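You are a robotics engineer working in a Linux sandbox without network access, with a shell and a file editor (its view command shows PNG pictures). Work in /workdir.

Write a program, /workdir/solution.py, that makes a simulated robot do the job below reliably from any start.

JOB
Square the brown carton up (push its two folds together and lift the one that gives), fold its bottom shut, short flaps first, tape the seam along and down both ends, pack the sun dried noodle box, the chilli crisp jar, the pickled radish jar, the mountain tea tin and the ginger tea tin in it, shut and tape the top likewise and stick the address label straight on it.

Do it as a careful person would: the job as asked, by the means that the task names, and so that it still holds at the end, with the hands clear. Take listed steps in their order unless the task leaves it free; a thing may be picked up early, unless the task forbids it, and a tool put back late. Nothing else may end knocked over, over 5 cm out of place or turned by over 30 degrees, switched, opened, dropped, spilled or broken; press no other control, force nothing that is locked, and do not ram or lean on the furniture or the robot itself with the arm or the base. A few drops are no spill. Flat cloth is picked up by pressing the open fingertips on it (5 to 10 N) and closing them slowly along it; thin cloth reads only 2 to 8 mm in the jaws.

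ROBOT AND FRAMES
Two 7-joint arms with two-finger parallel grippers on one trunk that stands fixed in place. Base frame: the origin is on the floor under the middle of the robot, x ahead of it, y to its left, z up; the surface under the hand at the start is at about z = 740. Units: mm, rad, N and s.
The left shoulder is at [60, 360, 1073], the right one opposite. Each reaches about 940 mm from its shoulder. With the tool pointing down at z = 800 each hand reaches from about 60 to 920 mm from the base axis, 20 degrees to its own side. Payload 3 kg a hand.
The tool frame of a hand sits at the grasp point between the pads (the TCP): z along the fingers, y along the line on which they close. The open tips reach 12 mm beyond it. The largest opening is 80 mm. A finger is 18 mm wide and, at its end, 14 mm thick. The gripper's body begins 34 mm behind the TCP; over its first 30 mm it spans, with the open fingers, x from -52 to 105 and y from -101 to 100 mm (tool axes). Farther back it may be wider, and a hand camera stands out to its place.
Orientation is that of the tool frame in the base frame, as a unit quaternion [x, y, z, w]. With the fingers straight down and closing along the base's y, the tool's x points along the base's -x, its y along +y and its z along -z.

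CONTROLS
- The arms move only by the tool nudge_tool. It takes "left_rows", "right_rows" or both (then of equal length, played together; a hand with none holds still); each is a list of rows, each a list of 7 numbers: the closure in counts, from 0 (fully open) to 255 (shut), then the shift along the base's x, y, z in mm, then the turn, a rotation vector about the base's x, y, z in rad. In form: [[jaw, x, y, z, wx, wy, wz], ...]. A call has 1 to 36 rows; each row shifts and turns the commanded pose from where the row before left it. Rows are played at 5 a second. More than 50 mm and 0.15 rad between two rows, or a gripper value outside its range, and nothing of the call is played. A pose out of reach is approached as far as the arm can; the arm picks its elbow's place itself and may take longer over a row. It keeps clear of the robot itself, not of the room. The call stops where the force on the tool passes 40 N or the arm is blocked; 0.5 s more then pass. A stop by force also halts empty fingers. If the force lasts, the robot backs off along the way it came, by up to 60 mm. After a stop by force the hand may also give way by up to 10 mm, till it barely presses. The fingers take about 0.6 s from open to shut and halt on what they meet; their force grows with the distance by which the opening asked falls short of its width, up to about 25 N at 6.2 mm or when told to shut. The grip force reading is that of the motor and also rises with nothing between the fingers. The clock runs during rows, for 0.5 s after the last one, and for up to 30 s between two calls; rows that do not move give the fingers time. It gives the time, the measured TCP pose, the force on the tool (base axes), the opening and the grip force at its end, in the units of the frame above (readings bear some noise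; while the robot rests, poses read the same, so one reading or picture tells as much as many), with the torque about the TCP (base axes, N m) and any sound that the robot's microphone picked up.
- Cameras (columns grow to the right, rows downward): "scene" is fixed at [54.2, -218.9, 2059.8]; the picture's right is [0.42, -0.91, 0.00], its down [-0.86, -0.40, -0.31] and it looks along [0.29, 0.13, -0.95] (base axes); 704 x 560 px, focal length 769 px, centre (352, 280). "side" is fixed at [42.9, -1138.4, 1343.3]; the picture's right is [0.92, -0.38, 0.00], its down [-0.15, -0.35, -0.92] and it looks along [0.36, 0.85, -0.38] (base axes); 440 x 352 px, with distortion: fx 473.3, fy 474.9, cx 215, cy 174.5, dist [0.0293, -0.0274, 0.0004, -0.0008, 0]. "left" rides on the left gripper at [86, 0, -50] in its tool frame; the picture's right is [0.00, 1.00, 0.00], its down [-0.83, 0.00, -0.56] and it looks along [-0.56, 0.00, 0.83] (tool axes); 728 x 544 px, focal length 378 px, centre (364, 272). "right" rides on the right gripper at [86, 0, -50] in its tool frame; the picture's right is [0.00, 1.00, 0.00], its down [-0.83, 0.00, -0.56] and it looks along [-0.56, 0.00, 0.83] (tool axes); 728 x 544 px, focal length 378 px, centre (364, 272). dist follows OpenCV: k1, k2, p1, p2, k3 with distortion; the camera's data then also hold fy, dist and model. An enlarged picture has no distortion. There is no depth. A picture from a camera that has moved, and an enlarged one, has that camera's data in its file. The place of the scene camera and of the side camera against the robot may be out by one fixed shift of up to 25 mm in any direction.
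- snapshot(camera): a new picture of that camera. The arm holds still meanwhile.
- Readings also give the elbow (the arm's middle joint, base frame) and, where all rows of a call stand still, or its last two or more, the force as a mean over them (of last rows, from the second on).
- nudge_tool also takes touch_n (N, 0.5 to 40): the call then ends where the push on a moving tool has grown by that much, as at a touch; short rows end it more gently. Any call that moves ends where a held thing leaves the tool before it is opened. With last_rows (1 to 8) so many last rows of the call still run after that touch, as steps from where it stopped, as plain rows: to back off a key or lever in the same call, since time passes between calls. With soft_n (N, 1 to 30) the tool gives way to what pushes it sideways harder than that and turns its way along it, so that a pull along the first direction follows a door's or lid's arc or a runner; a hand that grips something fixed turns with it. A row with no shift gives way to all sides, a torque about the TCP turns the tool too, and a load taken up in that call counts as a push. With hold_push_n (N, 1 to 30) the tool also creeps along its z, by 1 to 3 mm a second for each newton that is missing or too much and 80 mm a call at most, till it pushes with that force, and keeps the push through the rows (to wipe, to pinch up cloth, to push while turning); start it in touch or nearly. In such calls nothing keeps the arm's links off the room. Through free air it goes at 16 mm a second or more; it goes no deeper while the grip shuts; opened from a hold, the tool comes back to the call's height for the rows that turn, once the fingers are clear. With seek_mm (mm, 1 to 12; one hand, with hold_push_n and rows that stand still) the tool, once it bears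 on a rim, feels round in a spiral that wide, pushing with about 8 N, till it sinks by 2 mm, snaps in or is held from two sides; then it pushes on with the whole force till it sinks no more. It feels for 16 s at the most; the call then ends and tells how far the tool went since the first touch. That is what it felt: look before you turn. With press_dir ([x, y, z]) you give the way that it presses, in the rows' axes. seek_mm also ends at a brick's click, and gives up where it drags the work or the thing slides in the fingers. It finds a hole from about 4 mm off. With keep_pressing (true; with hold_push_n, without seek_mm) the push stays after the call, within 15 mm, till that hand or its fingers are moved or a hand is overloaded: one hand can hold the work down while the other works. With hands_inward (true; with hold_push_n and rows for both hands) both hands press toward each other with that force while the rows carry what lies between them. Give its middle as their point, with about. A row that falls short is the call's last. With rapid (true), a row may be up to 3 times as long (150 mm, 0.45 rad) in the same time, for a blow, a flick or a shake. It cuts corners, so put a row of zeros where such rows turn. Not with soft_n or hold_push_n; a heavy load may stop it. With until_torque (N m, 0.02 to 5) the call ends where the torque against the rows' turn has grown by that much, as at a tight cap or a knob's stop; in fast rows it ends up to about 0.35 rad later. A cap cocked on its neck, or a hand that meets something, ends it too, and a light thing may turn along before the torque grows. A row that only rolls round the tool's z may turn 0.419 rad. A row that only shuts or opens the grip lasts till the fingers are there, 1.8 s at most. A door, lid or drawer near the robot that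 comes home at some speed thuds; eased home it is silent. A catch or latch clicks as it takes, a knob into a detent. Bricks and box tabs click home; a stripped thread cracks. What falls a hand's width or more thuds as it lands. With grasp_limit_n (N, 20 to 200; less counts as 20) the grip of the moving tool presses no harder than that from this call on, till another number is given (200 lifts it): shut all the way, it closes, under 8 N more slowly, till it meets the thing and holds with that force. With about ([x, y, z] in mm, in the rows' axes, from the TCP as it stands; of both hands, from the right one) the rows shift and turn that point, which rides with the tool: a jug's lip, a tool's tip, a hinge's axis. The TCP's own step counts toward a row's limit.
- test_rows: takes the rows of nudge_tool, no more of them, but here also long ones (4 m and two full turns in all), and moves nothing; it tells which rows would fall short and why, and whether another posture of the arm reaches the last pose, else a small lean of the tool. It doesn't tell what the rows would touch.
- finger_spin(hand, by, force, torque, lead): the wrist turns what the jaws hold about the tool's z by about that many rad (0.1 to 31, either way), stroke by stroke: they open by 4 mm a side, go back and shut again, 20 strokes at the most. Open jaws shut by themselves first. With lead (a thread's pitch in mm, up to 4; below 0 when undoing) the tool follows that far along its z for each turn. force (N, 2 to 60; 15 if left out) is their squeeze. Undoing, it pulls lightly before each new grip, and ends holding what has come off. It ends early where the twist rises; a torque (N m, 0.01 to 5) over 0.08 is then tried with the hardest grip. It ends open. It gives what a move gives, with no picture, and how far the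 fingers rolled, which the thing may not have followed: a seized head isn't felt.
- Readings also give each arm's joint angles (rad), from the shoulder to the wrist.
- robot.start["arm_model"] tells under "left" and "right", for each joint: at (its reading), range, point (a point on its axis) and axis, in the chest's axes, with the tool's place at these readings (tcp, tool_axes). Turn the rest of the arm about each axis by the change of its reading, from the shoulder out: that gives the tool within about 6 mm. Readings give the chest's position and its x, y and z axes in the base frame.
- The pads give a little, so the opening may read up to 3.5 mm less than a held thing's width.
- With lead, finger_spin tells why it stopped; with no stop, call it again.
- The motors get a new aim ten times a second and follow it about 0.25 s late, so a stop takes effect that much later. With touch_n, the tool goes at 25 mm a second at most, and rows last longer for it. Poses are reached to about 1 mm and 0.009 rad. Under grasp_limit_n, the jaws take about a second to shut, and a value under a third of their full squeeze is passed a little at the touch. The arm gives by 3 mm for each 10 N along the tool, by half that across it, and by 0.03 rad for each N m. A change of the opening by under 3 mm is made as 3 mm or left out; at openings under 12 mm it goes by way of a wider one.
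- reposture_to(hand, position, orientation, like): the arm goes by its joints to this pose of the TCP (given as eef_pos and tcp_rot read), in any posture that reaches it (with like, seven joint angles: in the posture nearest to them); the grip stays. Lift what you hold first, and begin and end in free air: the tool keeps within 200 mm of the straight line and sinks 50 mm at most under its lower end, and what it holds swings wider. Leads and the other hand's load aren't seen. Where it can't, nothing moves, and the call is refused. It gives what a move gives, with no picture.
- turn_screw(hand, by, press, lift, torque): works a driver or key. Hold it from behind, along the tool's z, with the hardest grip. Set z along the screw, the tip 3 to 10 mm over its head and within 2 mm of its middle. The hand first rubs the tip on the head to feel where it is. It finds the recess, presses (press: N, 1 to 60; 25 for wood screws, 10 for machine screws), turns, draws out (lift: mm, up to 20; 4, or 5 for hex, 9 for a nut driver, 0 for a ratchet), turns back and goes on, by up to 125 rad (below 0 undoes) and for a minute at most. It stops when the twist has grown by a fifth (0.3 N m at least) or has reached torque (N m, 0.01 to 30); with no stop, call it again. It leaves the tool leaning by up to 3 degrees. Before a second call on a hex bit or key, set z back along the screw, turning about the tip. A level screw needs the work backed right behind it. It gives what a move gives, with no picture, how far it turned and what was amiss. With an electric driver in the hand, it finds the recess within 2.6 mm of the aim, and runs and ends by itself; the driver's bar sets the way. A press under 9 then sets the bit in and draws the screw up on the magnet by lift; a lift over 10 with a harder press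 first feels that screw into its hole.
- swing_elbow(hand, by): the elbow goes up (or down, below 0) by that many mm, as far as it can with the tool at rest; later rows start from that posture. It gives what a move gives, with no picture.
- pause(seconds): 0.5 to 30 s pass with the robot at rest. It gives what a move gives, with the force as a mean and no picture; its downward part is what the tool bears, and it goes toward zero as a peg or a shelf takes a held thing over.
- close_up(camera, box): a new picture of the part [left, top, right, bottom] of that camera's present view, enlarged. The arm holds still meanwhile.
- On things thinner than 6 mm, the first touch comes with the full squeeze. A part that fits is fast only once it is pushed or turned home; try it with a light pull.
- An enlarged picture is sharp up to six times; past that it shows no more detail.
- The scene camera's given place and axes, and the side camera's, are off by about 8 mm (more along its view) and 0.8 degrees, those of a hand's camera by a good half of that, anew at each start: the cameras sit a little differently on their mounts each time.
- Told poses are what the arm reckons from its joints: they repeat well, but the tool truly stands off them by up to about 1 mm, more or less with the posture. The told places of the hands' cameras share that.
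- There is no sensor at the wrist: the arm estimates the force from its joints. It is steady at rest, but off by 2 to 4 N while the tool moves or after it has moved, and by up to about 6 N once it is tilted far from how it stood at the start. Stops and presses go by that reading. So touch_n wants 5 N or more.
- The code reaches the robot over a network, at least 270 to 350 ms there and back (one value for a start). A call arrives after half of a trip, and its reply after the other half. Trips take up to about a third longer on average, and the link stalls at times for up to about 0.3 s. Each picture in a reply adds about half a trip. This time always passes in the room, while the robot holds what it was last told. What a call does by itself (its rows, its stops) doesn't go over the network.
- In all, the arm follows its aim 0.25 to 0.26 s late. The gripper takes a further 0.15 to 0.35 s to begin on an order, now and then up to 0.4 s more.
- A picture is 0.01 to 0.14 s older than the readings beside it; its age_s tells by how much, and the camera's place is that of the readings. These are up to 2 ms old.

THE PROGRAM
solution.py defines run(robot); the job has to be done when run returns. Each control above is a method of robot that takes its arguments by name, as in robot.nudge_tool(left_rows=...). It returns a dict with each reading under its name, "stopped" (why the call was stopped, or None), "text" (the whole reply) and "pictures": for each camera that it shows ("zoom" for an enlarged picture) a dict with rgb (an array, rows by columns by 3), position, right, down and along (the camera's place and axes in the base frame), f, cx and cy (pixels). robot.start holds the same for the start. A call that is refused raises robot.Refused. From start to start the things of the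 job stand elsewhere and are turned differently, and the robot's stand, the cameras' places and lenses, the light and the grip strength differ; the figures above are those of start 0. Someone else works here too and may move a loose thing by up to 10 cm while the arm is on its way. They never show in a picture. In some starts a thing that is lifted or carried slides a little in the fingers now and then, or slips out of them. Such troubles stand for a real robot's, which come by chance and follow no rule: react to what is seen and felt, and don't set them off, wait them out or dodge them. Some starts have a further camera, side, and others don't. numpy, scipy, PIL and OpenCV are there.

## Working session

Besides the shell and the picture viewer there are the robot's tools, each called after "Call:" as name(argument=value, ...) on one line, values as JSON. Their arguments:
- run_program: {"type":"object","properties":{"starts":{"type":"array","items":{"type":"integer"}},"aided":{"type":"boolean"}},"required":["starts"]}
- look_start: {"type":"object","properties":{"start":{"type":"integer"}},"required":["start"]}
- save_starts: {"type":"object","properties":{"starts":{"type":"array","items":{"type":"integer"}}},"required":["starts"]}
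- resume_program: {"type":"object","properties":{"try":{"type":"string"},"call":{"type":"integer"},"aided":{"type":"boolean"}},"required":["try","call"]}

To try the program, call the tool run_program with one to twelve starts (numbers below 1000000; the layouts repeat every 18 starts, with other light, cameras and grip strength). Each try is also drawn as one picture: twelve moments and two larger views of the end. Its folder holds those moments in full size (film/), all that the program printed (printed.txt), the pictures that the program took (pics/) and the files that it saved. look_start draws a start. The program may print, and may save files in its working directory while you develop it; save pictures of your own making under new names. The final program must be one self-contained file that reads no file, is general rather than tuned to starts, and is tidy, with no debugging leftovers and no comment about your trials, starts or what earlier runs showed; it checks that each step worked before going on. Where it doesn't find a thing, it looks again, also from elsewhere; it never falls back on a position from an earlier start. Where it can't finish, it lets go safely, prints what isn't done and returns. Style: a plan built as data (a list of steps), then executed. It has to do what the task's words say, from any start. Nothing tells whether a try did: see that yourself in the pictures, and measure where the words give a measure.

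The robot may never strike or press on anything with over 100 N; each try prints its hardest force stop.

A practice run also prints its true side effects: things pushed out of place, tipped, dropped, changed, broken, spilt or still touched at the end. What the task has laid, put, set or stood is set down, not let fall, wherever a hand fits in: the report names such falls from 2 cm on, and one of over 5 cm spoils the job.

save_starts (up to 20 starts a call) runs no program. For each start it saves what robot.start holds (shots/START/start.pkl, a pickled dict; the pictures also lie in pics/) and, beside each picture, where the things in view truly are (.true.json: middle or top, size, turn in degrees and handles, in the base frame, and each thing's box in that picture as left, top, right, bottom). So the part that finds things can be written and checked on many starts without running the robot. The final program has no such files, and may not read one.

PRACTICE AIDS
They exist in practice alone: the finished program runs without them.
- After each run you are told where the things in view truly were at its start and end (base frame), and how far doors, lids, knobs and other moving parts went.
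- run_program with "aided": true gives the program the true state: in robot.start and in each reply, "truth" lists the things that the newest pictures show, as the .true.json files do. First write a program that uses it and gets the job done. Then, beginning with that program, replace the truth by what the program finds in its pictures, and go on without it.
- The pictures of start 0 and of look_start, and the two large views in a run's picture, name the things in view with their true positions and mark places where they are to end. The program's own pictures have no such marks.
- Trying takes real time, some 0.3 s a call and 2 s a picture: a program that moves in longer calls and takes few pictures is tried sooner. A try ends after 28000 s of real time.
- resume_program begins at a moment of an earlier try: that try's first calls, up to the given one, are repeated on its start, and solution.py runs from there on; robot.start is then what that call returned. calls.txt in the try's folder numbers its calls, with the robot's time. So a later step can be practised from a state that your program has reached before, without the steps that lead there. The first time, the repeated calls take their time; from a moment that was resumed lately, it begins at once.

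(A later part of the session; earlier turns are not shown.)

Call:
run_program(starts=[182,183,187,192,193,194,197,200,201,203,205,207])

```text
start 182: the program ran to its end; ended at 2249 s after 957 calls; force stops 0; side effects: none; picture: runs/126_start182/film.png
truly, at the start (base frame, mm): brown carton middle [416.0, -226.0, 742.0], turned -81.0 degrees; sun dried noodle box middle [626.0, -191.0, 760.0], turned -88.0 degrees; brown carton inside top [374.0, -232.0, 813.0], turned -81.0 degrees; chilli crisp jar middle [331.0, -36.0, 772.0], turned -12.0 degrees; pickled radish jar middle [318.0, 46.0, 772.0], turned -145.0 degrees; mountain tea tin middle [403.0, 45.0, 774.0], turned -154.0 degrees; ginger tea tin middle [467.0, -37.0, 774.0], turned -97.0 degrees; address label middle [578.0, -2.0, 815.0], turned -93.0 degrees; label feeder middle [611.0, -4.0, 777.0], turned -93.0 degrees; red tape gun middle [486.0, -543.0, 769.0], turned -3.0 degrees; brown carton right wall middle [442.0, -394.0, 744.0], turned to 2.0 degrees (shut 90.0, open 0.0); brown carton back wall middle [437.0, -364.0, 751.0], turned to 178.0 degrees (shut 90.0, open 0.0); brown carton right top flap middle [521.0, -382.0, 744.0], turned to -0.0 degrees (shut 90.0, open 0.0); brown carton back top flap middle [520.0, -352.0, 751.0], turned to 0.0 degrees (shut 90.0, open 0.0); brown carton right bottom flap middle [363.0, -406.0, 744.0], turned to -0.0 degrees (shut 90.0, open 0.0); brown carton back bottom flap middle [354.0, -377.0, 751.0], turned to 0.0 degrees (shut 90.0, open 0.0)
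truly, at the end (base frame, mm): brown carton middle [490.0, -215.0, 790.0], turned -91.0 degrees; sun dried noodle box middle [419.0, -215.0, 763.0], turned -1.0 degrees; brown carton inside top [418.0, -214.0, 748.0], turned -91.0 degrees; chilli crisp jar middle [450.0, -265.0, 779.0], turned 17.0 degrees; pickled radish jar middle [389.0, -265.0, 779.0], turned 152.0 degrees; mountain tea tin middle [454.0, -169.0, 781.0], turned -179.0 degrees; ginger tea tin middle [388.0, -166.0, 781.0], turned 90.0 degrees; address label middle [450.0, -216.0, 840.0], turned -1.0 degrees; brown carton right top flap middle [417.0, -280.0, 834.0], turned to 89.8 degrees (shut 90.0, open 0.0)
truly, parts that move: brown carton right wall turns from 90 (shut) to 0 (open) degrees: 2 at the start, 2 to 134.8 on the way, 90.2 at the end; brown carton back wall turns from 90 (shut) to 0 (open) degrees: 178 at the start, 45.2 to 178 on the way, 89.8 at the end; brown carton right top flap turns from 90 (shut) to 0 (open) degrees: -0 at the start, -140 to 103.7 on the way, 89.8 at the end; brown carton back top flap turns from 90 (shut) to 0 (open) degrees: 0 at the start, -130.8 to 90.3 on the way, 90.1 at the end; brown carton right bottom flap turns from 90 (shut) to 0 (open) degrees: -0 at the start, -0.1 to 112.8 on the way, 89.7 at the end; brown carton back bottom flap turns from 90 (shut) to 0 (open) degrees: 0 at the start, -2 to 90.3 on the way, 90 at the end; brown carton left top flap turns from 90 (shut) to 0 (open) degrees: 0 at the start, -139.9 to 102.5 on the way, 89.8 at the end; brown carton left wall turns from 90 (shut) to 0 (open) degrees: 2 at the start, 2 to 134.8 on the way, 90.2 at the end
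could not put the goods aside: stopped in row 5 (left hand): the force on the tool changed by as much as was asked; the commanded pose now lies on the row's line, as far along as the tool got
could not tape the bottom: stopped in row 6 (right hand): the held thing left the tool; the commanded pose is now the measured one

start 183: the program ran to its end; ended at 2214 s after 965 calls; force stops 0; side effects: none; picture: runs/126_start183/film.png
truly, at the start (base frame, mm): brown carton middle [495.0, -97.0, 742.0], turned -66.0 degrees; sun dried noodle box middle [680.0, -68.0, 760.0], turned -90.0 degrees; brown carton inside top [457.0, -114.0, 813.0], turned -66.0 degrees; chilli crisp jar middle [430.0, 178.0, 772.0], turned 123.0 degrees; pickled radish jar middle [360.0, -23.0, 772.0], turned -60.0 degrees; mountain tea tin middle [528.0, 86.0, 774.0], turned -168.0 degrees; ginger tea tin middle [404.0, 58.0, 774.0], turned 87.0 degrees; address label middle [638.0, 90.0, 815.0], turned -87.0 degrees; brown carton back wall middle [552.0, -224.0, 751.0], turned to 178.0 degrees (shut 90.0, open 0.0); brown carton back top flap middle [629.0, -190.0, 751.0], turned to 0.0 degrees (shut 90.0, open 0.0); brown carton back bottom flap middle [476.0, -259.0, 751.0], turned to 0.0 degrees (shut 90.0, open 0.0); label feeder middle [671.0, 92.0, 777.0], turned -87.0 degrees; brown carton right top flap middle [638.0, -219.0, 744.0], turned to -0.0 degrees (shut 90.0, open 0.0); brown carton right bottom flap middle [492.0, -284.0, 744.0], turned to -0.0 degrees (shut 90.0, open 0.0); brown carton left wall middle [483.0, -69.0, 748.0], turned to 2.0 degrees (shut 90.0, open 0.0); brown carton front top flap middle [572.0, -62.0, 742.0], turned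 to 0.0 degrees (shut 90.0, open 0.0)
truly, at the end (base frame, mm): brown carton middle [493.0, -201.0, 790.0], turned -92.0 degrees; sun dried noodle box middle [421.0, -196.0, 763.0], turned -2.0 degrees; brown carton inside top [421.0, -199.0, 748.0], turned -92.0 degrees; chilli crisp jar middle [452.0, -248.0, 779.0], turned -60.0 degrees; pickled radish jar middle [386.0, -246.0, 779.0], turned -63.0 degrees; mountain tea tin middle [456.0, -152.0, 781.0], turned 178.0 degrees; ginger tea tin middle [392.0, -148.0, 781.0], turned 89.0 degrees; address label middle [456.0, -198.0, 840.0], turned 178.0 degrees
truly, parts that move: brown carton back wall turns from 90 (shut) to 0 (open) degrees: 178 at the start, 45.1 to 178 on the way, 89.3 at the end; brown carton back top flap turns from 90 (shut) to 0 (open) degrees: 0 at the start, -130.2 to 90.4 on the way, 90.2 at the end; brown carton back bottom flap turns from 90 (shut) to 0 (open) degrees: 0 at the start, -1.8 to 90.3 on the way, 90 at the end; brown carton right top flap turns from 90 (shut) to 0 (open) degrees: -0 at the start, -139.9 to 102.7 on the way, 89.9 at the end; brown carton right bottom flap turns from 90 (shut) to 0 (open) degrees: -0 at the start, -0 to 111.8 on the way, 89.7 at the end; brown carton left wall turns from 90 (shut) to 0 (open) degrees: 2 at the start, 2 to 134.9 on the way, 90.6 at the end; brown carton front top flap turns from 90 (shut) to 0 (open) degrees: 0 at the start, -129.2 to 90.3 on the way, 90.2 at the end; brown carton left top flap turns from 90 (shut) to 0 (open) degrees: 0 at the start, -140.8 to 104.3 on the way, 89.9 at the end

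start 187: the program ran to its end; ended at 2287 s after 929 calls; force stops 0; side effects: none; picture: runs/126_start187/film.png
truly, at the start (base frame, mm): brown carton middle [445.0, -65.0, 742.0], turned -99.0 degrees; sun dried noodle box middle [677.0, -15.0, 760.0], turned -88.0 degrees; brown carton inside top [404.0, -59.0, 813.0], turned -99.0 degrees; chilli crisp jar middle [351.0, 136.0, 772.0], turned -46.0 degrees; pickled radish jar middle [465.0, 120.0, 772.0], turned 9.0 degrees; mountain tea tin middle [454.0, 197.0, 774.0], turned -118.0 degrees; ginger tea tin middle [541.0, 117.0, 774.0], turned -58.0 degrees; address label middle [612.0, 131.0, 815.0], turned -92.0 degrees; label feeder middle [645.0, 130.0, 777.0], turned -92.0 degrees; brown carton left wall middle [450.0, -35.0, 748.0], turned to 2.0 degrees (shut 90.0, open 0.0); brown carton back top flap middle [506.0, -217.0, 751.0], turned to 0.0 degrees (shut 90.0, open 0.0); brown carton left bottom flap middle [371.0, -23.0, 748.0], turned to 0.0 degrees (shut 90.0, open 0.0); brown carton left top flap middle [529.0, -48.0, 748.0], turned to 0.0 degrees (shut 90.0, open 0.0); brown carton front top flap middle [528.0, -78.0, 742.0], turned to 0.0 degrees (shut 90.0, open 0.0); brown carton back wall middle [423.0, -203.0, 751.0], turned to 178.0 degrees (shut 90.0, open 0.0); carton leaflet middle [815.0, -158.0, 873.0], turned -90.0 degrees
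truly, at the end (base frame, mm): brown carton middle [466.0, -185.0, 790.0], turned -113.0 degrees; sun dried noodle box middle [400.0, -158.0, 763.0], turned -23.0 degrees; brown carton inside top [400.0, -157.0, 748.0], turned -113.0 degrees; chilli crisp jar middle [411.0, -214.0, 779.0], turned -99.0 degrees; pickled radish jar middle [349.0, -189.0, 779.0], turned -37.0 degrees; mountain tea tin middle [450.0, -125.0, 781.0], turned -113.0 degrees; ginger tea tin middle [390.0, -99.0, 781.0], turned -23.0 degrees; address label middle [433.0, -170.0, 840.0], turned 158.0 degrees
truly, parts that move: brown carton left wall turns from 90 (shut) to 0 (open) degrees: 2 at the start, 2 to 135 on the way, 90.2 at the end; brown carton back top flap turns from 90 (shut) to 0 (open) degrees: 0 at the start, -129.5 to 90.3 on the way, 90.2 at the end; brown carton left bottom flap turns from 90 (shut) to 0 (open) degrees: 0 at the start, 0 to 111 on the way, 89.7 at the end; brown carton left top flap turns from 90 (shut) to 0 (open) degrees: 0 at the start, -141.2 to 104.2 on the way, 89.9 at the end; brown carton front top flap turns from 90 (shut) to 0 (open) degrees: 0 at the start, -129.1 to 90.3 on the way, 90.2 at the end; brown carton back wall turns from 90 (shut) to 0 (open) degrees: 178 at the start, 45 to 178 on the way, 89.8 at the end; brown carton front bottom flap turns from 90 (shut) to 0 (open) degrees: 0 at the start, 0 to 90.3 on the way, 90 at the end; brown carton back bottom flap turns from 90 (shut) to 0 (open) degrees: 0 at the start, -1.6 to 90.4 on the way, 90 at the end

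start 192: the program ran to its end; ended at 2130 s after 879 calls; force stops 0; side effects: none; picture: runs/126_start192/film.png
truly, at the start (base frame, mm): brown carton middle [454.0, -47.0, 742.0], turned -93.0 degrees; sun dried noodle box middle [678.0, -17.0, 760.0], turned -92.0 degrees; brown carton inside top [412.0, -45.0, 813.0], turned -93.0 degrees; chilli crisp jar middle [314.0, 168.0, 772.0], turned -27.0 degrees; pickled radish jar middle [418.0, 141.0, 772.0], turned -104.0 degrees; mountain tea tin middle [547.0, 214.0, 774.0], turned 84.0 degrees; ginger tea tin middle [434.0, 217.0, 774.0], turned -166.0 degrees; address label middle [659.0, 151.0, 815.0], turned -85.0 degrees; carton leaflet middle [824.0, -150.0, 873.0], turned -90.0 degrees; label feeder middle [692.0, 154.0, 777.0], turned -85.0 degrees; brown carton back top flap middle [530.0, -191.0, 751.0], turned to 0.0 degrees (shut 90.0, open 0.0); brown carton front top flap middle [538.0, -52.0, 742.0], turned to 0.0 degrees (shut 90.0, open 0.0); brown carton left top flap middle [536.0, -21.0, 748.0], turned to 0.0 degrees (shut 90.0, open 0.0); brown carton right top flap middle [525.0, -221.0, 744.0], turned to -0.0 degrees (shut 90.0, open 0.0); brown carton back wall middle [447.0, -187.0, 751.0], turned to 178.0 degrees (shut 90.0, open 0.0); brown carton left wall middle [456.0, -17.0, 748.0], turned to 2.0 degrees (shut 90.0, open 0.0)
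truly, at the end (base frame, mm): brown carton middle [468.0, -177.0, 790.0], turned -109.0 degrees; sun dried noodle box middle [401.0, -151.0, 763.0], turned 160.0 degrees; brown carton inside top [400.0, -154.0, 748.0], turned -109.0 degrees; chilli crisp jar middle [413.0, -208.0, 779.0], turned -46.0 degrees; pickled radish jar middle [354.0, -187.0, 779.0], turned -97.0 degrees; mountain tea tin middle [447.0, -119.0, 781.0], turned -19.0 degrees; ginger tea tin middle [386.0, -95.0, 781.0], turned 160.0 degrees; address label middle [438.0, -163.0, 840.0], turned 161.0 degrees
truly, parts that move: brown carton back top flap turns from 90 (shut) to 0 (open) degrees: 0 at the start, -129.2 to 90.4 on the way, 90.2 at the end; brown carton front top flap turns from 90 (shut) to 0 (open) degrees: 0 at the start, -131.2 to 90.3 on the way, 90.2 at the end; brown carton left top flap turns from 90 (shut) to 0 (open) degrees: 0 at the start, -139.9 to 104.2 on the way, 89.9 at the end; brown carton right top flap turns from 90 (shut) to 0 (open) degrees: -0 at the start, -140.6 to 104 on the way, 89.9 at the end; brown carton back wall turns from 90 (shut) to 0 (open) degrees: 178 at the start, 45 to 178 on the way, 87.8 at the end; brown carton left wall turns from 90 (shut) to 0 (open) degrees: 2 at the start, 2 to 135 on the way, 92.2 at the end; brown carton right wall turns from 90 (shut) to 0 (open) degrees: 2 at the start, 2 to 135 on the way, 92.2 at the end; brown carton back bottom flap turns from 90 (shut) to 0 (open) degrees: 0 at the start, -1.8 to 90.3 on the way, 90 at the end

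start 193: the program ran to its end; ended at 2171 s after 935 calls; force stops 0; side effects: none; picture: runs/126_start193/film.png
truly, at the start (base frame, mm): sun dried noodle box middle [630.0, -60.0, 760.0], turned -90.0 degrees; brown carton inside top [361.0, -142.0, 813.0], turned -76.0 degrees; chilli crisp jar middle [332.0, 138.0, 772.0], turned -99.0 degrees; pickled radish jar middle [329.0, 39.0, 772.0], turned 91.0 degrees; mountain tea tin middle [403.0, 63.0, 774.0], turned 83.0 degrees; ginger tea tin middle [481.0, 43.0, 774.0], turned -121.0 degrees; address label middle [608.0, 106.0, 815.0], turned -87.0 degrees; red tape gun middle [492.0, -420.0, 769.0], turned 13.0 degrees; brown carton back top flap middle [518.0, -246.0, 751.0], turned to 0.0 degrees (shut 90.0, open 0.0); brown carton back wall middle [437.0, -267.0, 751.0], turned to 178.0 degrees (shut 90.0, open 0.0); brown carton right wall middle [445.0, -296.0, 744.0], turned to 2.0 degrees (shut 90.0, open 0.0); label feeder middle [641.0, 107.0, 777.0], turned -87.0 degrees; brown carton right bottom flap middle [367.0, -316.0, 744.0], turned to -0.0 degrees (shut 90.0, open 0.0); brown carton back bottom flap middle [356.0, -288.0, 751.0], turned to 0.0 degrees (shut 90.0, open 0.0); carton leaflet middle [774.0, -200.0, 873.0], turned -90.0 degrees; brown carton front top flap middle [483.0, -110.0, 742.0], turned to 0.0 degrees (shut 90.0, open 0.0)
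truly, at the end (base frame, mm): brown carton middle [497.0, -214.0, 790.0], turned -99.0 degrees; sun dried noodle box middle [427.0, -200.0, 763.0], turned -10.0 degrees; brown carton inside top [426.0, -203.0, 748.0], turned -99.0 degrees; chilli crisp jar middle [449.0, -255.0, 779.0], turned 71.0 degrees; pickled radish jar middle [386.0, -242.0, 779.0], turned 51.0 degrees; mountain tea tin middle [465.0, -158.0, 781.0], turned 81.0 degrees; ginger tea tin middle [399.0, -147.0, 781.0], turned -10.0 degrees; address label middle [463.0, -209.0, 840.0], turned 171.0 degrees
truly, parts that move: brown carton back top flap turns from 90 (shut) to 0 (open) degrees: 0 at the start, -130.8 to 90.4 on the way, 90.2 at the end; brown carton back wall turns from 90 (shut) to 0 (open) degrees: 178 at the start, 45.2 to 178 on the way, 87.6 at the end; brown carton right wall turns from 90 (shut) to 0 (open) degrees: 2 at the start, 2 to 134.8 on the way, 92.4 at the end; brown carton right bottom flap turns from 90 (shut) to 0 (open) degrees: -0 at the start, -0.1 to 112.8 on the way, 89.7 at the end; brown carton back bottom flap turns from 90 (shut) to 0 (open) degrees: 0 at the start, -2 to 90.2 on the way, 90 at the end; brown carton front top flap turns from 90 (shut) to 0 (open) degrees: 0 at the start, -128.7 to 90.3 on the way, 90.2 at the end; brown carton left top flap turns from 90 (shut) to 0 (open) degrees: 0 at the start, -139 to 103.8 on the way, 89.9 at the end; brown carton left wall turns from 90 (shut) to 0 (open) degrees: 2 at the start, 2 to 134.8 on the way, 92.4 at the end
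could not put the goods aside: the jaws do not hold what they should

start 194: the program ran to its end; ended at 2197 s after 905 calls; force stops 0; side effects: none; picture: runs/126_start194/film.png
truly, at the start (base frame, mm): brown carton middle [455.0, -126.0, 742.0], turned -93.0 degrees; sun dried noodle box middle [676.0, -60.0, 760.0], turned -90.0 degrees; brown carton inside top [413.0, -124.0, 813.0], turned -93.0 degrees; chilli crisp jar middle [393.0, 141.0, 772.0], turned 33.0 degrees; pickled radish jar middle [411.0, 38.0, 772.0], turned 15.0 degrees; mountain tea tin middle [510.0, 140.0, 774.0], turned -99.0 degrees; ginger tea tin middle [528.0, 65.0, 774.0], turned -175.0 degrees; address label middle [652.0, 106.0, 815.0], turned -90.0 degrees; label feeder middle [685.0, 105.0, 777.0], turned -90.0 degrees; red tape gun middle [513.0, -430.0, 769.0], turned -4.0 degrees; brown carton back top flap middle [533.0, -269.0, 751.0], turned to 0.0 degrees (shut 90.0, open 0.0); brown carton back wall middle [449.0, -265.0, 751.0], turned to 178.0 degrees (shut 90.0, open 0.0); brown carton back bottom flap middle [366.0, -262.0, 751.0], turned to 0.0 degrees (shut 90.0, open 0.0); brown carton right bottom flap middle [368.0, -292.0, 744.0], turned to -0.0 degrees (shut 90.0, open 0.0); brown carton front top flap middle [539.0, -129.0, 742.0], turned to 0.0 degrees (shut 90.0, open 0.0); carton leaflet middle [824.0, -200.0, 873.0], turned -90.0 degrees
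truly, at the end (base frame, mm): brown carton middle [495.0, -196.0, 790.0], turned -90.0 degrees; sun dried noodle box middle [424.0, -192.0, 763.0], turned -1.0 degrees; brown carton inside top [424.0, -196.0, 748.0], turned -90.0 degrees; chilli crisp jar middle [458.0, -244.0, 779.0], turned -179.0 degrees; pickled radish jar middle [391.0, -244.0, 779.0], turned 15.0 degrees; mountain tea tin middle [460.0, -148.0, 781.0], turned -91.0 degrees; ginger tea tin middle [393.0, -145.0, 781.0], turned -88.0 degrees; address label middle [460.0, -192.0, 840.0], turned 180.0 degrees
truly, parts that move: brown carton back top flap turns from 90 (shut) to 0 (open) degrees: 0 at the start, -129.6 to 90.4 on the way, 90.2 at the end; brown carton back wall turns from 90 (shut) to 0 (open) degrees: 178 at the start, 45.1 to 178 on the way, 88.3 at the end; brown carton back bottom flap turns from 90 (shut) to 0 (open) degrees: 0 at the start, -1.7 to 90.2 on the way, 90 at the end; brown carton right bottom flap turns from 90 (shut) to 0 (open) degrees: -0 at the start, -0 to 110.2 on the way, 89.7 at the end; brown carton front top flap turns from 90 (shut) to 0 (open) degrees: 0 at the start, -129.4 to 90.3 on the way, 90.2 at the end; brown carton left top flap turns from 90 (shut) to 0 (open) degrees: 0 at the start, -141.6 to 102.7 on the way, 89.9 at the end; brown carton left wall turns from 90 (shut) to 0 (open) degrees: 2 at the start, 2 to 134.9 on the way, 91.7 at the end; brown carton front bottom flap turns from 90 (shut) to 0 (open) degrees: 0 at the start, 0 to 90.4 on the way, 90 at the end
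could not put the goods aside: stopped in row 5 (right hand): the held thing left the tool; the commanded pose is now the measured one

start 197: the program ran to its end; ended at 1653 s after 643 calls; force stops 0; side effects: none; picture: runs/126_start197/film.png
truly, at the start (base frame, mm): brown carton middle [572.0, -195.0, 742.0], turned -87.0 degrees; sun dried noodle box middle [723.0, -184.0, 760.0], turned -90.0 degrees; brown carton inside top [530.0, -197.0, 813.0], turned -87.0 degrees; chilli crisp jar middle [460.0, 45.0, 772.0], turned -82.0 degrees; pickled radish jar middle [402.0, -114.0, 772.0], turned -179.0 degrees; mountain tea tin middle [572.0, 29.0, 774.0], turned 26.0 degrees; ginger tea tin middle [535.0, -49.0, 774.0], turned -79.0 degrees; address label middle [712.0, 4.0, 815.0], turned -82.0 degrees; brown carton back wall middle [579.0, -335.0, 751.0], turned to 178.0 degrees (shut 90.0, open 0.0); brown carton back bottom flap middle [495.0, -339.0, 751.0], turned to 0.0 degrees (shut 90.0, open 0.0); brown carton right bottom flap middle [501.0, -369.0, 744.0], turned to -0.0 degrees (shut 90.0, open 0.0); brown carton right wall middle [581.0, -365.0, 744.0], turned to 2.0 degrees (shut 90.0, open 0.0); brown carton back top flap middle [663.0, -331.0, 751.0], turned to 0.0 degrees (shut 90.0, open 0.0); label feeder middle [745.0, 9.0, 777.0], turned -82.0 degrees; brown carton front bottom flap middle [488.0, -200.0, 742.0], turned to 0.0 degrees (shut 90.0, open 0.0); red tape gun middle [588.0, -514.0, 769.0], turned 2.0 degrees
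truly, at the end (base frame, mm): brown carton middle [393.0, -166.0, 859.0], turned -130.0 degrees; sun dried noodle box middle [467.0, -606.0, 760.0], turned 180.0 degrees; brown carton inside top [448.0, -213.0, 901.0], turned -130.0 degrees; chilli crisp jar middle [625.0, 64.0, 772.0], turned -81.0 degrees; pickled radish jar middle [394.0, 35.0, 772.0], turned -179.0 degrees; mountain tea tin middle [572.0, 29.0, 774.0], turned 26.0 degrees; ginger tea tin middle [446.0, 54.0, 774.0], turned -90.0 degrees; address label middle [712.0, 4.0, 815.0], turned -82.0 degrees; brown carton right bottom flap middle [406.0, -260.0, 903.0], turned to 90.0 degrees (shut 90.0, open 0.0); brown carton right wall middle [384.0, -288.0, 859.0], turned to 92.6 degrees (shut 90.0, open 0.0); brown carton back bottom flap middle [479.0, -231.0, 907.0], turned to 90.3 degrees (shut 90.0, open 0.0)
truly, parts that move: brown carton back wall turns from 90 (shut) to 0 (open) degrees: 178 at the start, 45 to 178 on the way, 87.4 at the end; brown carton back bottom flap turns from 90 (shut) to 0 (open) degrees: 0 at the start, -1.8 to 90.3 on the way, 90.3 at the end; brown carton right bottom flap turns from 90 (shut) to 0 (open) degrees: -0 at the start, -0 to 113.8 on the way, 90 at the end; brown carton right wall turns from 90 (shut) to 0 (open) degrees: 2 at the start, 2 to 135 on the way, 92.6 at the end; brown carton back top flap turns from 90 (shut) to 0 (open) degrees: 0 at the start, 0 to 1.4 on the way, 0.2 at the end; brown carton front bottom flap turns from 90 (shut) to 0 (open) degrees: 0 at the start, -0.6 to 90.3 on the way, 90.3 at the end; brown carton left bottom flap turns from 90 (shut) to 0 (open) degrees: 0 at the start, 0 to 111.4 on the way, 90 at the end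; brown carton left wall turns from 90 (shut) to 0 (open) degrees: 2 at the start, 2 to 135 on the way, 92.6 at the end
could not tape the bottom: the carton is not to be seen as it should be
could not tape the bottom: the carton is not to be seen as it should be
could not tape the bottom: the carton is not to be seen as it should be
could not tape the bottom: the carton is not to be seen as it should be
could not tape the bottom: the carton is not to be seen as it should be
could not tape the bottom: the carton is not to be seen as it should be
not done: tape the bottom; tip the carton over; stand it upright; spread the top flaps; pack the noodle box; pack the chilli jar; pack the radish jar; pack the mountain tin; pack the ginger tin; fold the short top flaps; raise the long top flaps; fold the long top flaps; tape the top; peel the label off; stick it on the lid; press it down; take the hands away

start 200: the program ran to its end; ended at 2146 s after 927 calls; force stops 0; side effects: none; picture: runs/126_start200/film.png
truly, at the start (base frame, mm): brown carton middle [416.0, -226.0, 742.0], turned -81.0 degrees; sun dried noodle box middle [626.0, -190.0, 760.0], turned -88.0 degrees; brown carton inside top [374.0, -232.0, 813.0], turned -81.0 degrees; chilli crisp jar middle [331.0, -36.0, 772.0], turned -12.0 degrees; pickled radish jar middle [318.0, 46.0, 772.0], turned -145.0 degrees; mountain tea tin middle [403.0, 46.0, 774.0], turned -154.0 degrees; ginger tea tin middle [467.0, -37.0, 774.0], turned -97.0 degrees; address label middle [578.0, -2.0, 815.0], turned -93.0 degrees; brown carton back wall middle [437.0, -364.0, 751.0], turned to 178.0 degrees (shut 90.0, open 0.0); brown carton back bottom flap middle [354.0, -377.0,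 751.0], turned to 0.0 degrees (shut 90.0, open 0.0); brown carton right wall middle [442.0, -394.0, 744.0], turned to 2.0 degrees (shut 90.0, open 0.0); brown carton right bottom flap middle [363.0, -406.0, 744.0], turned to -0.0 degrees (shut 90.0, open 0.0); brown carton back top flap middle [520.0, -352.0, 751.0], turned to 0.0 degrees (shut 90.0, open 0.0); brown carton right top flap middle [521.0, -382.0, 744.0], turned to -0.0 degrees (shut 90.0, open 0.0); label feeder middle [611.0, -4.0, 777.0], turned -93.0 degrees; brown carton front bottom flap middle [333.0, -239.0, 742.0], turned to 0.0 degrees (shut 90.0, open 0.0)
truly, at the end (base frame, mm): brown carton middle [490.0, -215.0, 790.0], turned -90.0 degrees; sun dried noodle box middle [419.0, -214.0, 763.0], turned 0.0 degrees; brown carton inside top [418.0, -215.0, 748.0], turned -90.0 degrees; chilli crisp jar middle [449.0, -262.0, 779.0], turned 16.0 degrees; pickled radish jar middle [385.0, -262.0, 779.0], turned 152.0 degrees; mountain tea tin middle [450.0, -167.0, 781.0], turned 180.0 degrees; ginger tea tin middle [384.0, -163.0, 781.0], turned -89.0 degrees; address label middle [453.0, -212.0, 840.0], turned 0.0 degrees; brown carton right top flap middle [419.0, -279.0, 834.0], turned to 89.8 degrees (shut 90.0, open 0.0); red tape gun middle [488.0, -545.0, 769.0], turned -2.0 degrees
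truly, parts that move: brown carton back wall turns from 90 (shut) to 0 (open) degrees: 178 at the start, 45 to 178 on the way, 88.8 at the end; brown carton back bottom flap turns from 90 (shut) to 0 (open) degrees: 0 at the start, -2.1 to 90.3 on the way, 90 at the end; brown carton right wall turns from 90 (shut) to 0 (open) degrees: 2 at the start, 2 to 135 on the way, 91.2 at the end; brown carton right bottom flap turns from 90 (shut) to 0 (open) degrees: -0 at the start, -0 to 113.1 on the way, 89.7 at the end; brown carton back top flap turns from 90 (shut) to 0 (open) degrees: 0 at the start, -129.2 to 90.3 on the way, 90.2 at the end; brown carton right top flap turns from 90 (shut) to 0 (open) degrees: -0 at the start, -139.5 to 103 on the way, 89.8 at the end; brown carton front bottom flap turns from 90 (shut) to 0 (open) degrees: 0 at the start, 0 to 90.4 on the way, 90 at the end; brown carton left top flap turns from 90 (shut) to 0 (open) degrees: 0 at the start, -140.1 to 103.3 on the way, 89.8 at the end

start 201: the program ran to its end; ended at 2191 s after 944 calls; force stops 0; side effects: none; picture: runs/126_start201/film.png
truly, at the start (base frame, mm): brown carton middle [495.0, -97.0, 742.0], turned -66.0 degrees; sun dried noodle box middle [680.0, -68.0, 760.0], turned -90.0 degrees; brown carton inside top [457.0, -114.0, 813.0], turned -66.0 degrees; chilli crisp jar middle [430.0, 178.0, 772.0], turned 123.0 degrees; pickled radish jar middle [360.0, -23.0, 772.0], turned -60.0 degrees; mountain tea tin middle [528.0, 86.0, 774.0], turned -168.0 degrees; ginger tea tin middle [404.0, 58.0, 774.0], turned 87.0 degrees; address label middle [638.0, 90.0, 815.0], turned -87.0 degrees; brown carton back wall middle [552.0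, -224.0, 751.0], turned to 178.0 degrees (shut 90.0, open 0.0); brown carton back bottom flap middle [476.0, -259.0, 751.0], turned to 0.0 degrees (shut 90.0, open 0.0); brown carton right bottom flap middle [492.0, -284.0, 744.0], turned to -0.0 degrees (shut 90.0, open 0.0); brown carton back top flap middle [629.0, -190.0, 751.0], turned to 0.0 degrees (shut 90.0, open 0.0); brown carton front bottom flap middle [419.0, -131.0, 742.0], turned to 0.0 degrees (shut 90.0, open 0.0); brown carton left wall middle [483.0, -69.0, 748.0], turned to 2.0 degrees (shut 90.0, open 0.0); brown carton left bottom flap middle [410.0, -102.0, 748.0], turned to 0.0 degrees (shut 90.0, open 0.0); red tape gun middle [527.0, -414.0, 769.0], turned -2.0 degrees
truly, at the end (base frame, mm): brown carton middle [494.0, -215.0, 790.0], turned -98.0 degrees; sun dried noodle box middle [422.0, -202.0, 763.0], turned -9.0 degrees; brown carton inside top [423.0, -204.0, 748.0], turned -98.0 degrees; chilli crisp jar middle [449.0, -256.0, 779.0], turned 54.0 degrees; pickled radish jar middle [385.0, -248.0, 779.0], turned -70.0 degrees; mountain tea tin middle [461.0, -161.0, 781.0], turned 172.0 degrees; ginger tea tin middle [400.0, -151.0, 781.0], turned 82.0 degrees; address label middle [458.0, -208.0, 840.0], turned 172.0 degrees
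truly, parts that move: brown carton back wall turns from 90 (shut) to 0 (open) degrees: 178 at the start, 45.1 to 178 on the way, 89.4 at the end; brown carton back bottom flap turns from 90 (shut) to 0 (open) degrees: 0 at the start, -1.7 to 90.2 on the way, 90 at the end; brown carton right bottom flap turns from 90 (shut) to 0 (open) degrees: -0 at the start, -0 to 111.3 on the way, 89.7 at the end; brown carton back top flap turns from 90 (shut) to 0 (open) degrees: 0 at the start, -130.5 to 90.4 on the way, 90.2 at the end; brown carton front bottom flap turns from 90 (shut) to 0 (open) degrees: 0 at the start, -0.7 to 90.4 on the way, 90 at the end; brown carton left wall turns from 90 (shut) to 0 (open) degrees: 2 at the start, 2 to 134.9 on the way, 90.6 at the end; brown carton left bottom flap turns from 90 (shut) to 0 (open) degrees: 0 at the start, 0 to 112.1 on the way, 89.7 at the end; brown carton left top flap turns from 90 (shut) to 0 (open) degrees: 0 at the start, -139.2 to 103 on the way, 89.9 at the end

start 203: the program ran to its end; ended at 2342 s after 990 calls; force stops 0; side effects: none; picture: runs/126_start203/film.png
truly, at the start (base frame, mm): brown carton middle [373.0, -52.0, 742.0], turned -95.0 degrees; sun dried noodle box middle [575.0, -41.0, 760.0], turned -90.0 degrees; brown carton inside top [331.0, -48.0, 813.0], turned -95.0 degrees; chilli crisp jar middle [266.0, 170.0, 772.0], turned -97.0 degrees; pickled radish jar middle [388.0, 135.0, 772.0], turned 89.0 degrees; mountain tea tin middle [471.0, 216.0, 774.0], turned -105.0 degrees; ginger tea tin middle [470.0, 92.0, 774.0], turned -84.0 degrees; address label middle [541.0, 139.0, 815.0], turned -90.0 degrees; carton leaflet middle [717.0,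 -167.0, 873.0], turned -91.0 degrees; label feeder middle [574.0, 139.0, 777.0], turned -90.0 degrees; noodle machine leaflet middle [931.0, -60.0, 873.0], turned 90.0 degrees; brown carton back top flap middle [445.0, -198.0, 751.0], turned to 0.0 degrees (shut 90.0, open 0.0); brown carton front top flap middle [457.0, -59.0, 742.0], turned to 0.0 degrees (shut 90.0, open 0.0); brown carton right top flap middle [438.0, -228.0, 744.0], turned to -0.0 degrees (shut 90.0, open 0.0); brown carton left top flap middle [455.0, -29.0, 748.0], turned to 0.0 degrees (shut 90.0, open 0.0); red tape gun middle [404.0, -365.0, 769.0], turned 4.0 degrees
truly, at the end (base frame, mm): brown carton middle [446.0, -171.0, 790.0], turned -97.0 degrees; sun dried noodle box middle [372.0, -160.0, 763.0], turned -8.0 degrees; brown carton inside top [375.0, -163.0, 748.0], turned -97.0 degrees; chilli crisp jar middle [399.0, -217.0, 779.0], turned 43.0 degrees; pickled radish jar middle [333.0, -209.0, 779.0], turned 23.0 degrees; mountain tea tin middle [412.0, -118.0, 781.0], turned -98.0 degrees; ginger tea tin middle [349.0, -110.0, 781.0], turned 174.0 degrees; address label middle [409.0, -163.0, 840.0], turned -7.0 degrees
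truly, parts that move: brown carton back top flap turns from 90 (shut) to 0 (open) degrees: 0 at the start, -130.9 to 90.3 on the way, 90.2 at the end; brown carton front top flap turns from 90 (shut) to 0 (open) degrees: 0 at the start, -128.3 to 90.3 on the way, 90.2 at the end; brown carton right top flap turns from 90 (shut) to 0 (open) degrees: -0 at the start, -140.7 to 103.6 on the way, 89.9 at the end; brown carton left top flap turns from 90 (shut) to 0 (open) degrees: 0 at the start, -138.8 to 103.5 on the way, 89.9 at the end; brown carton left wall turns from 90 (shut) to 0 (open) degrees: 2 at the start, 2 to 134.9 on the way, 90.8 at the end; brown carton back wall turns from 90 (shut) to 0 (open) degrees: 178 at the start, 45.1 to 178 on the way, 89.2 at the end; brown carton back bottom flap turns from 90 (shut) to 0 (open) degrees: 0 at the start, -1.6 to 90.3 on the way, 90 at the end; brown carton right wall turns from 90 (shut) to 0 (open) degrees: 2 at the start, 2 to 134.9 on the way, 90.8 at the end
could not put the goods aside: the jaws do not hold what they should

start 205: the program ran to its end; ended at 2153 s after 909 calls; force stops 0; side effects: none; picture: runs/126_start205/film.png
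truly, at the start (base frame, mm): brown carton middle [445.0, -65.0, 742.0], turned -99.0 degrees; sun dried noodle box middle [677.0, -15.0, 760.0], turned -88.0 degrees; brown carton inside top [404.0, -59.0, 813.0], turned -99.0 degrees; chilli crisp jar middle [351.0, 136.0, 772.0], turned -46.0 degrees; pickled radish jar middle [465.0, 120.0, 772.0], turned 9.0 degrees; mountain tea tin middle [454.0, 197.0, 774.0], turned -118.0 degrees; ginger tea tin middle [541.0, 117.0, 774.0], turned -58.0 degrees; address label middle [612.0, 131.0, 815.0], turned -92.0 degrees; brown carton back top flap middle [506.0, -217.0, 751.0], turned to 0.0 degrees (shut 90.0, open 0.0); carton leaflet middle [815.0, -158.0, 873.0], turned -90.0 degrees; brown carton right top flap middle [497.0, -246.0, 744.0], turned to -0.0 degrees (shut 90.0, open 0.0); brown carton front top flap middle [528.0, -78.0, 742.0], turned to 0.0 degrees (shut 90.0, open 0.0); brown carton left top flap middle [529.0, -48.0, 748.0], turned to 0.0 degrees (shut 90.0, open 0.0); brown carton back wall middle [423.0, -203.0, 751.0], turned to 178.0 degrees (shut 90.0, open 0.0); brown carton right wall middle [418.0, -233.0, 744.0], turned to 2.0 degrees (shut 90.0, open 0.0); brown carton left wall middle [450.0, -35.0, 748.0], turned to 2.0 degrees (shut 90.0, open 0.0)
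truly, at the end (base frame, mm): brown carton middle [469.0, -175.0, 790.0], turned -108.0 degrees; sun dried noodle box middle [402.0, -149.0, 763.0], turned -19.0 degrees; brown carton inside top [400.0, -152.0, 748.0], turned -108.0 degrees; chilli crisp jar middle [415.0, -206.0, 779.0], turned -5.0 degrees; pickled radish jar middle [354.0, -184.0, 779.0], turned -37.0 degrees; mountain tea tin middle [448.0, -114.0, 781.0], turned -109.0 degrees; ginger tea tin middle [385.0, -91.0, 781.0], turned -19.0 degrees; address label middle [437.0, -161.0, 840.0], turned 161.0 degrees
truly, parts that move: brown carton back top flap turns from 90 (shut) to 0 (open) degrees: 0 at the start, -130.6 to 90.4 on the way, 90.2 at the end; brown carton right top flap turns from 90 (shut) to 0 (open) degrees: -0 at the start, -140.9 to 103.5 on the way, 89.9 at the end; brown carton front top flap turns from 90 (shut) to 0 (open) degrees: 0 at the start, -129.3 to 90.4 on the way, 90.2 at the end; brown carton left top flap turns from 90 (shut) to 0 (open) degrees: 0 at the start, -139.3 to 103.2 on the way, 89.9 at the end; brown carton back wall turns from 90 (shut) to 0 (open) degrees: 178 at the start, 45 to 178 on the way, 87.9 at the end; brown carton right wall turns from 90 (shut) to 0 (open) degrees: 2 at the start, 2 to 135 on the way, 92.1 at the end; brown carton left wall turns from 90 (shut) to 0 (open) degrees: 2 at the start, 2 to 135 on the way, 92.1 at the end; brown carton back bottom flap turns from 90 (shut) to 0 (open) degrees: 0 at the start, -1.6 to 90.3 on the way, 90 at the end

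start 207: the program ran to its end; ended at 2095 s after 878 calls; force stops 0; side effects: none; picture: runs/126_start207/film.png
truly, at the start (base frame, mm): brown carton middle [490.0, -132.0, 742.0], turned -86.0 degrees; sun dried noodle box middle [683.0, -73.0, 760.0], turned -94.0 degrees; brown carton inside top [448.0, -135.0, 813.0], turned -86.0 degrees; chilli crisp jar middle [424.0, 101.0, 772.0], turned 54.0 degrees; pickled radish jar middle [342.0, 143.0, 772.0], turned -86.0 degrees; mountain tea tin middle [522.0, 133.0, 774.0], turned 115.0 degrees; ginger tea tin middle [531.0, 22.0, 774.0], turned -75.0 degrees; address label middle [625.0, 107.0, 815.0], turned -87.0 degrees; brown carton back top flap middle [582.0, -266.0, 751.0], turned to 0.0 degrees (shut 90.0, open 0.0); carton leaflet middle [824.0, -200.0, 873.0], turned -90.0 degrees; brown carton back wall middle [499.0, -272.0, 751.0], turned to 178.0 degrees (shut 90.0, open 0.0); red tape gun middle [549.0, -430.0, 769.0], turned -8.0 degrees; brown carton front top flap middle [574.0, -127.0, 742.0], turned to 0.0 degrees (shut 90.0, open 0.0); label feeder middle [658.0, 109.0, 777.0], turned -87.0 degrees; brown carton left top flap middle [568.0, -97.0, 748.0], turned to 0.0 degrees (shut 90.0, open 0.0); brown carton left wall middle [488.0, -102.0, 748.0], turned to 2.0 degrees (shut 90.0, open 0.0)
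truly, at the end (base frame, mm): brown carton middle [496.0, -204.0, 790.0], turned -91.0 degrees; sun dried noodle box middle [428.0, -199.0, 763.0], turned -2.0 degrees; brown carton inside top [424.0, -203.0, 748.0], turned -91.0 degrees; chilli crisp jar middle [456.0, -250.0, 779.0], turned 112.0 degrees; pickled radish jar middle [393.0, -247.0, 779.0], turned -58.0 degrees; mountain tea tin middle [457.0, -154.0, 781.0], turned 90.0 degrees; ginger tea tin middle [395.0, -150.0, 781.0], turned -92.0 degrees; address label middle [460.0, -201.0, 840.0], turned 179.0 degrees
truly, parts that move: brown carton back top flap turns from 90 (shut) to 0 (open) degrees: 0 at the start, -129.2 to 90.4 on the way, 90.2 at the end; brown carton back wall turns from 90 (shut) to 0 (open) degrees: 178 at the start, 45 to 178 on the way, 87.7 at the end; brown carton front top flap turns from 90 (shut) to 0 (open) degrees: 0 at the start, -130.3 to 90.3 on the way, 90.2 at the end; brown carton left top flap turns from 90 (shut) to 0 (open) degrees: 0 at the start, -141.6 to 103.5 on the way, 89.9 at the end; brown carton left wall turns from 90 (shut) to 0 (open) degrees: 2 at the start, 2 to 135 on the way, 92.3 at the end; brown carton back bottom flap turns from 90 (shut) to 0 (open) degrees: 0 at the start, -1.7 to 90.3 on the way, 90 at the end; brown carton left bottom flap turns from 90 (shut) to 0 (open) degrees: 0 at the start, 0 to 111.4 on the way, 89.7 at the end; brown carton front bottom flap turns from 90 (shut) to 0 (open) degrees: 0 at the start, -0.8 to 90.3 on the way, 90 at the end
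```

```bash
cd /workdir; ls runs/126_start197; tail -30 runs/126_start197/printed.txt; ls runs/126_start197/pics | tail -30; tail -30 runs/126_start197/calls.txt | cut -c1-200
```

```text
calls.txt
film
film.png
pics
printed.txt
solution.py
could not tape the bottom: the carton is not to be seen as it should be
could not tape the bottom: the carton is not to be seen as it should be
could not tape the bottom: the carton is not to be seen as it should be
could not tape the bottom: the carton is not to be seen as it should be
could not tape the bottom: the carton is not to be seen as it should be
could not tape the bottom: the carton is not to be seen as it should be
not done: tape the bottom; tip the carton over; stand it upright; spread the top flaps; pack the noodle box; pack the chilli jar; pack the radish jar; pack the mountain tin; pack the ginger tin; fold the short top flaps; raise the long top flaps; fold the long top flaps; tape the top; peel the label off; stick it on the lid; press it down; take the hands away
624_right.json
624_right.png
630_left.json
630_left.png
636_right.json
636_right.png
642_left.json
642_left.png
647_right.json
647_right.png
652_left.json
652_left.png
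658_right.json
658_right.png
663_left.json
663_left.png
669_right.json
669_right.png
675_left.json
675_left.png
680_right.json
680_right.png
686_left.json
686_left.png
691_right.json
691_right.png
696_left.json
696_left.png
702_right.json
702_right.png
614 1559.9 s nudge_tool
615 1560.2 s snapshot
616 1563.3 s reposture_to
617 1565.3 s reposture_to
618 1567.1 s reposture_to
619 1568.2 s nudge_tool
620 1568.5 s snapshot
621 1579.5 s reposture_to
622 1581.9 s reposture_to
623 1584.3 s reposture_to
624 1586.1 s nudge_tool
625 1586.4 s snapshot
626 1590.0 s reposture_to
627 1592.3 s reposture_to
628 1594.2 s reposture_to
629 1595.3 s nudge_tool
630 1595.6 s snapshot
631 1612.0 s reposture_to
632 1615.2 s reposture_to
633 1616.5 s reposture_to
634 1618.3 s nudge_tool
635 1618.6 s snapshot
636 1621.4 s reposture_to
637 1622.6 s reposture_to
638 1624.8 s reposture_to
639 1626.0 s reposture_to
640 1627.1 s nudge_tool
641 1627.4 s snapshot
642 1651.2 s reposture_to
643 1652.4 s reposture_to
```

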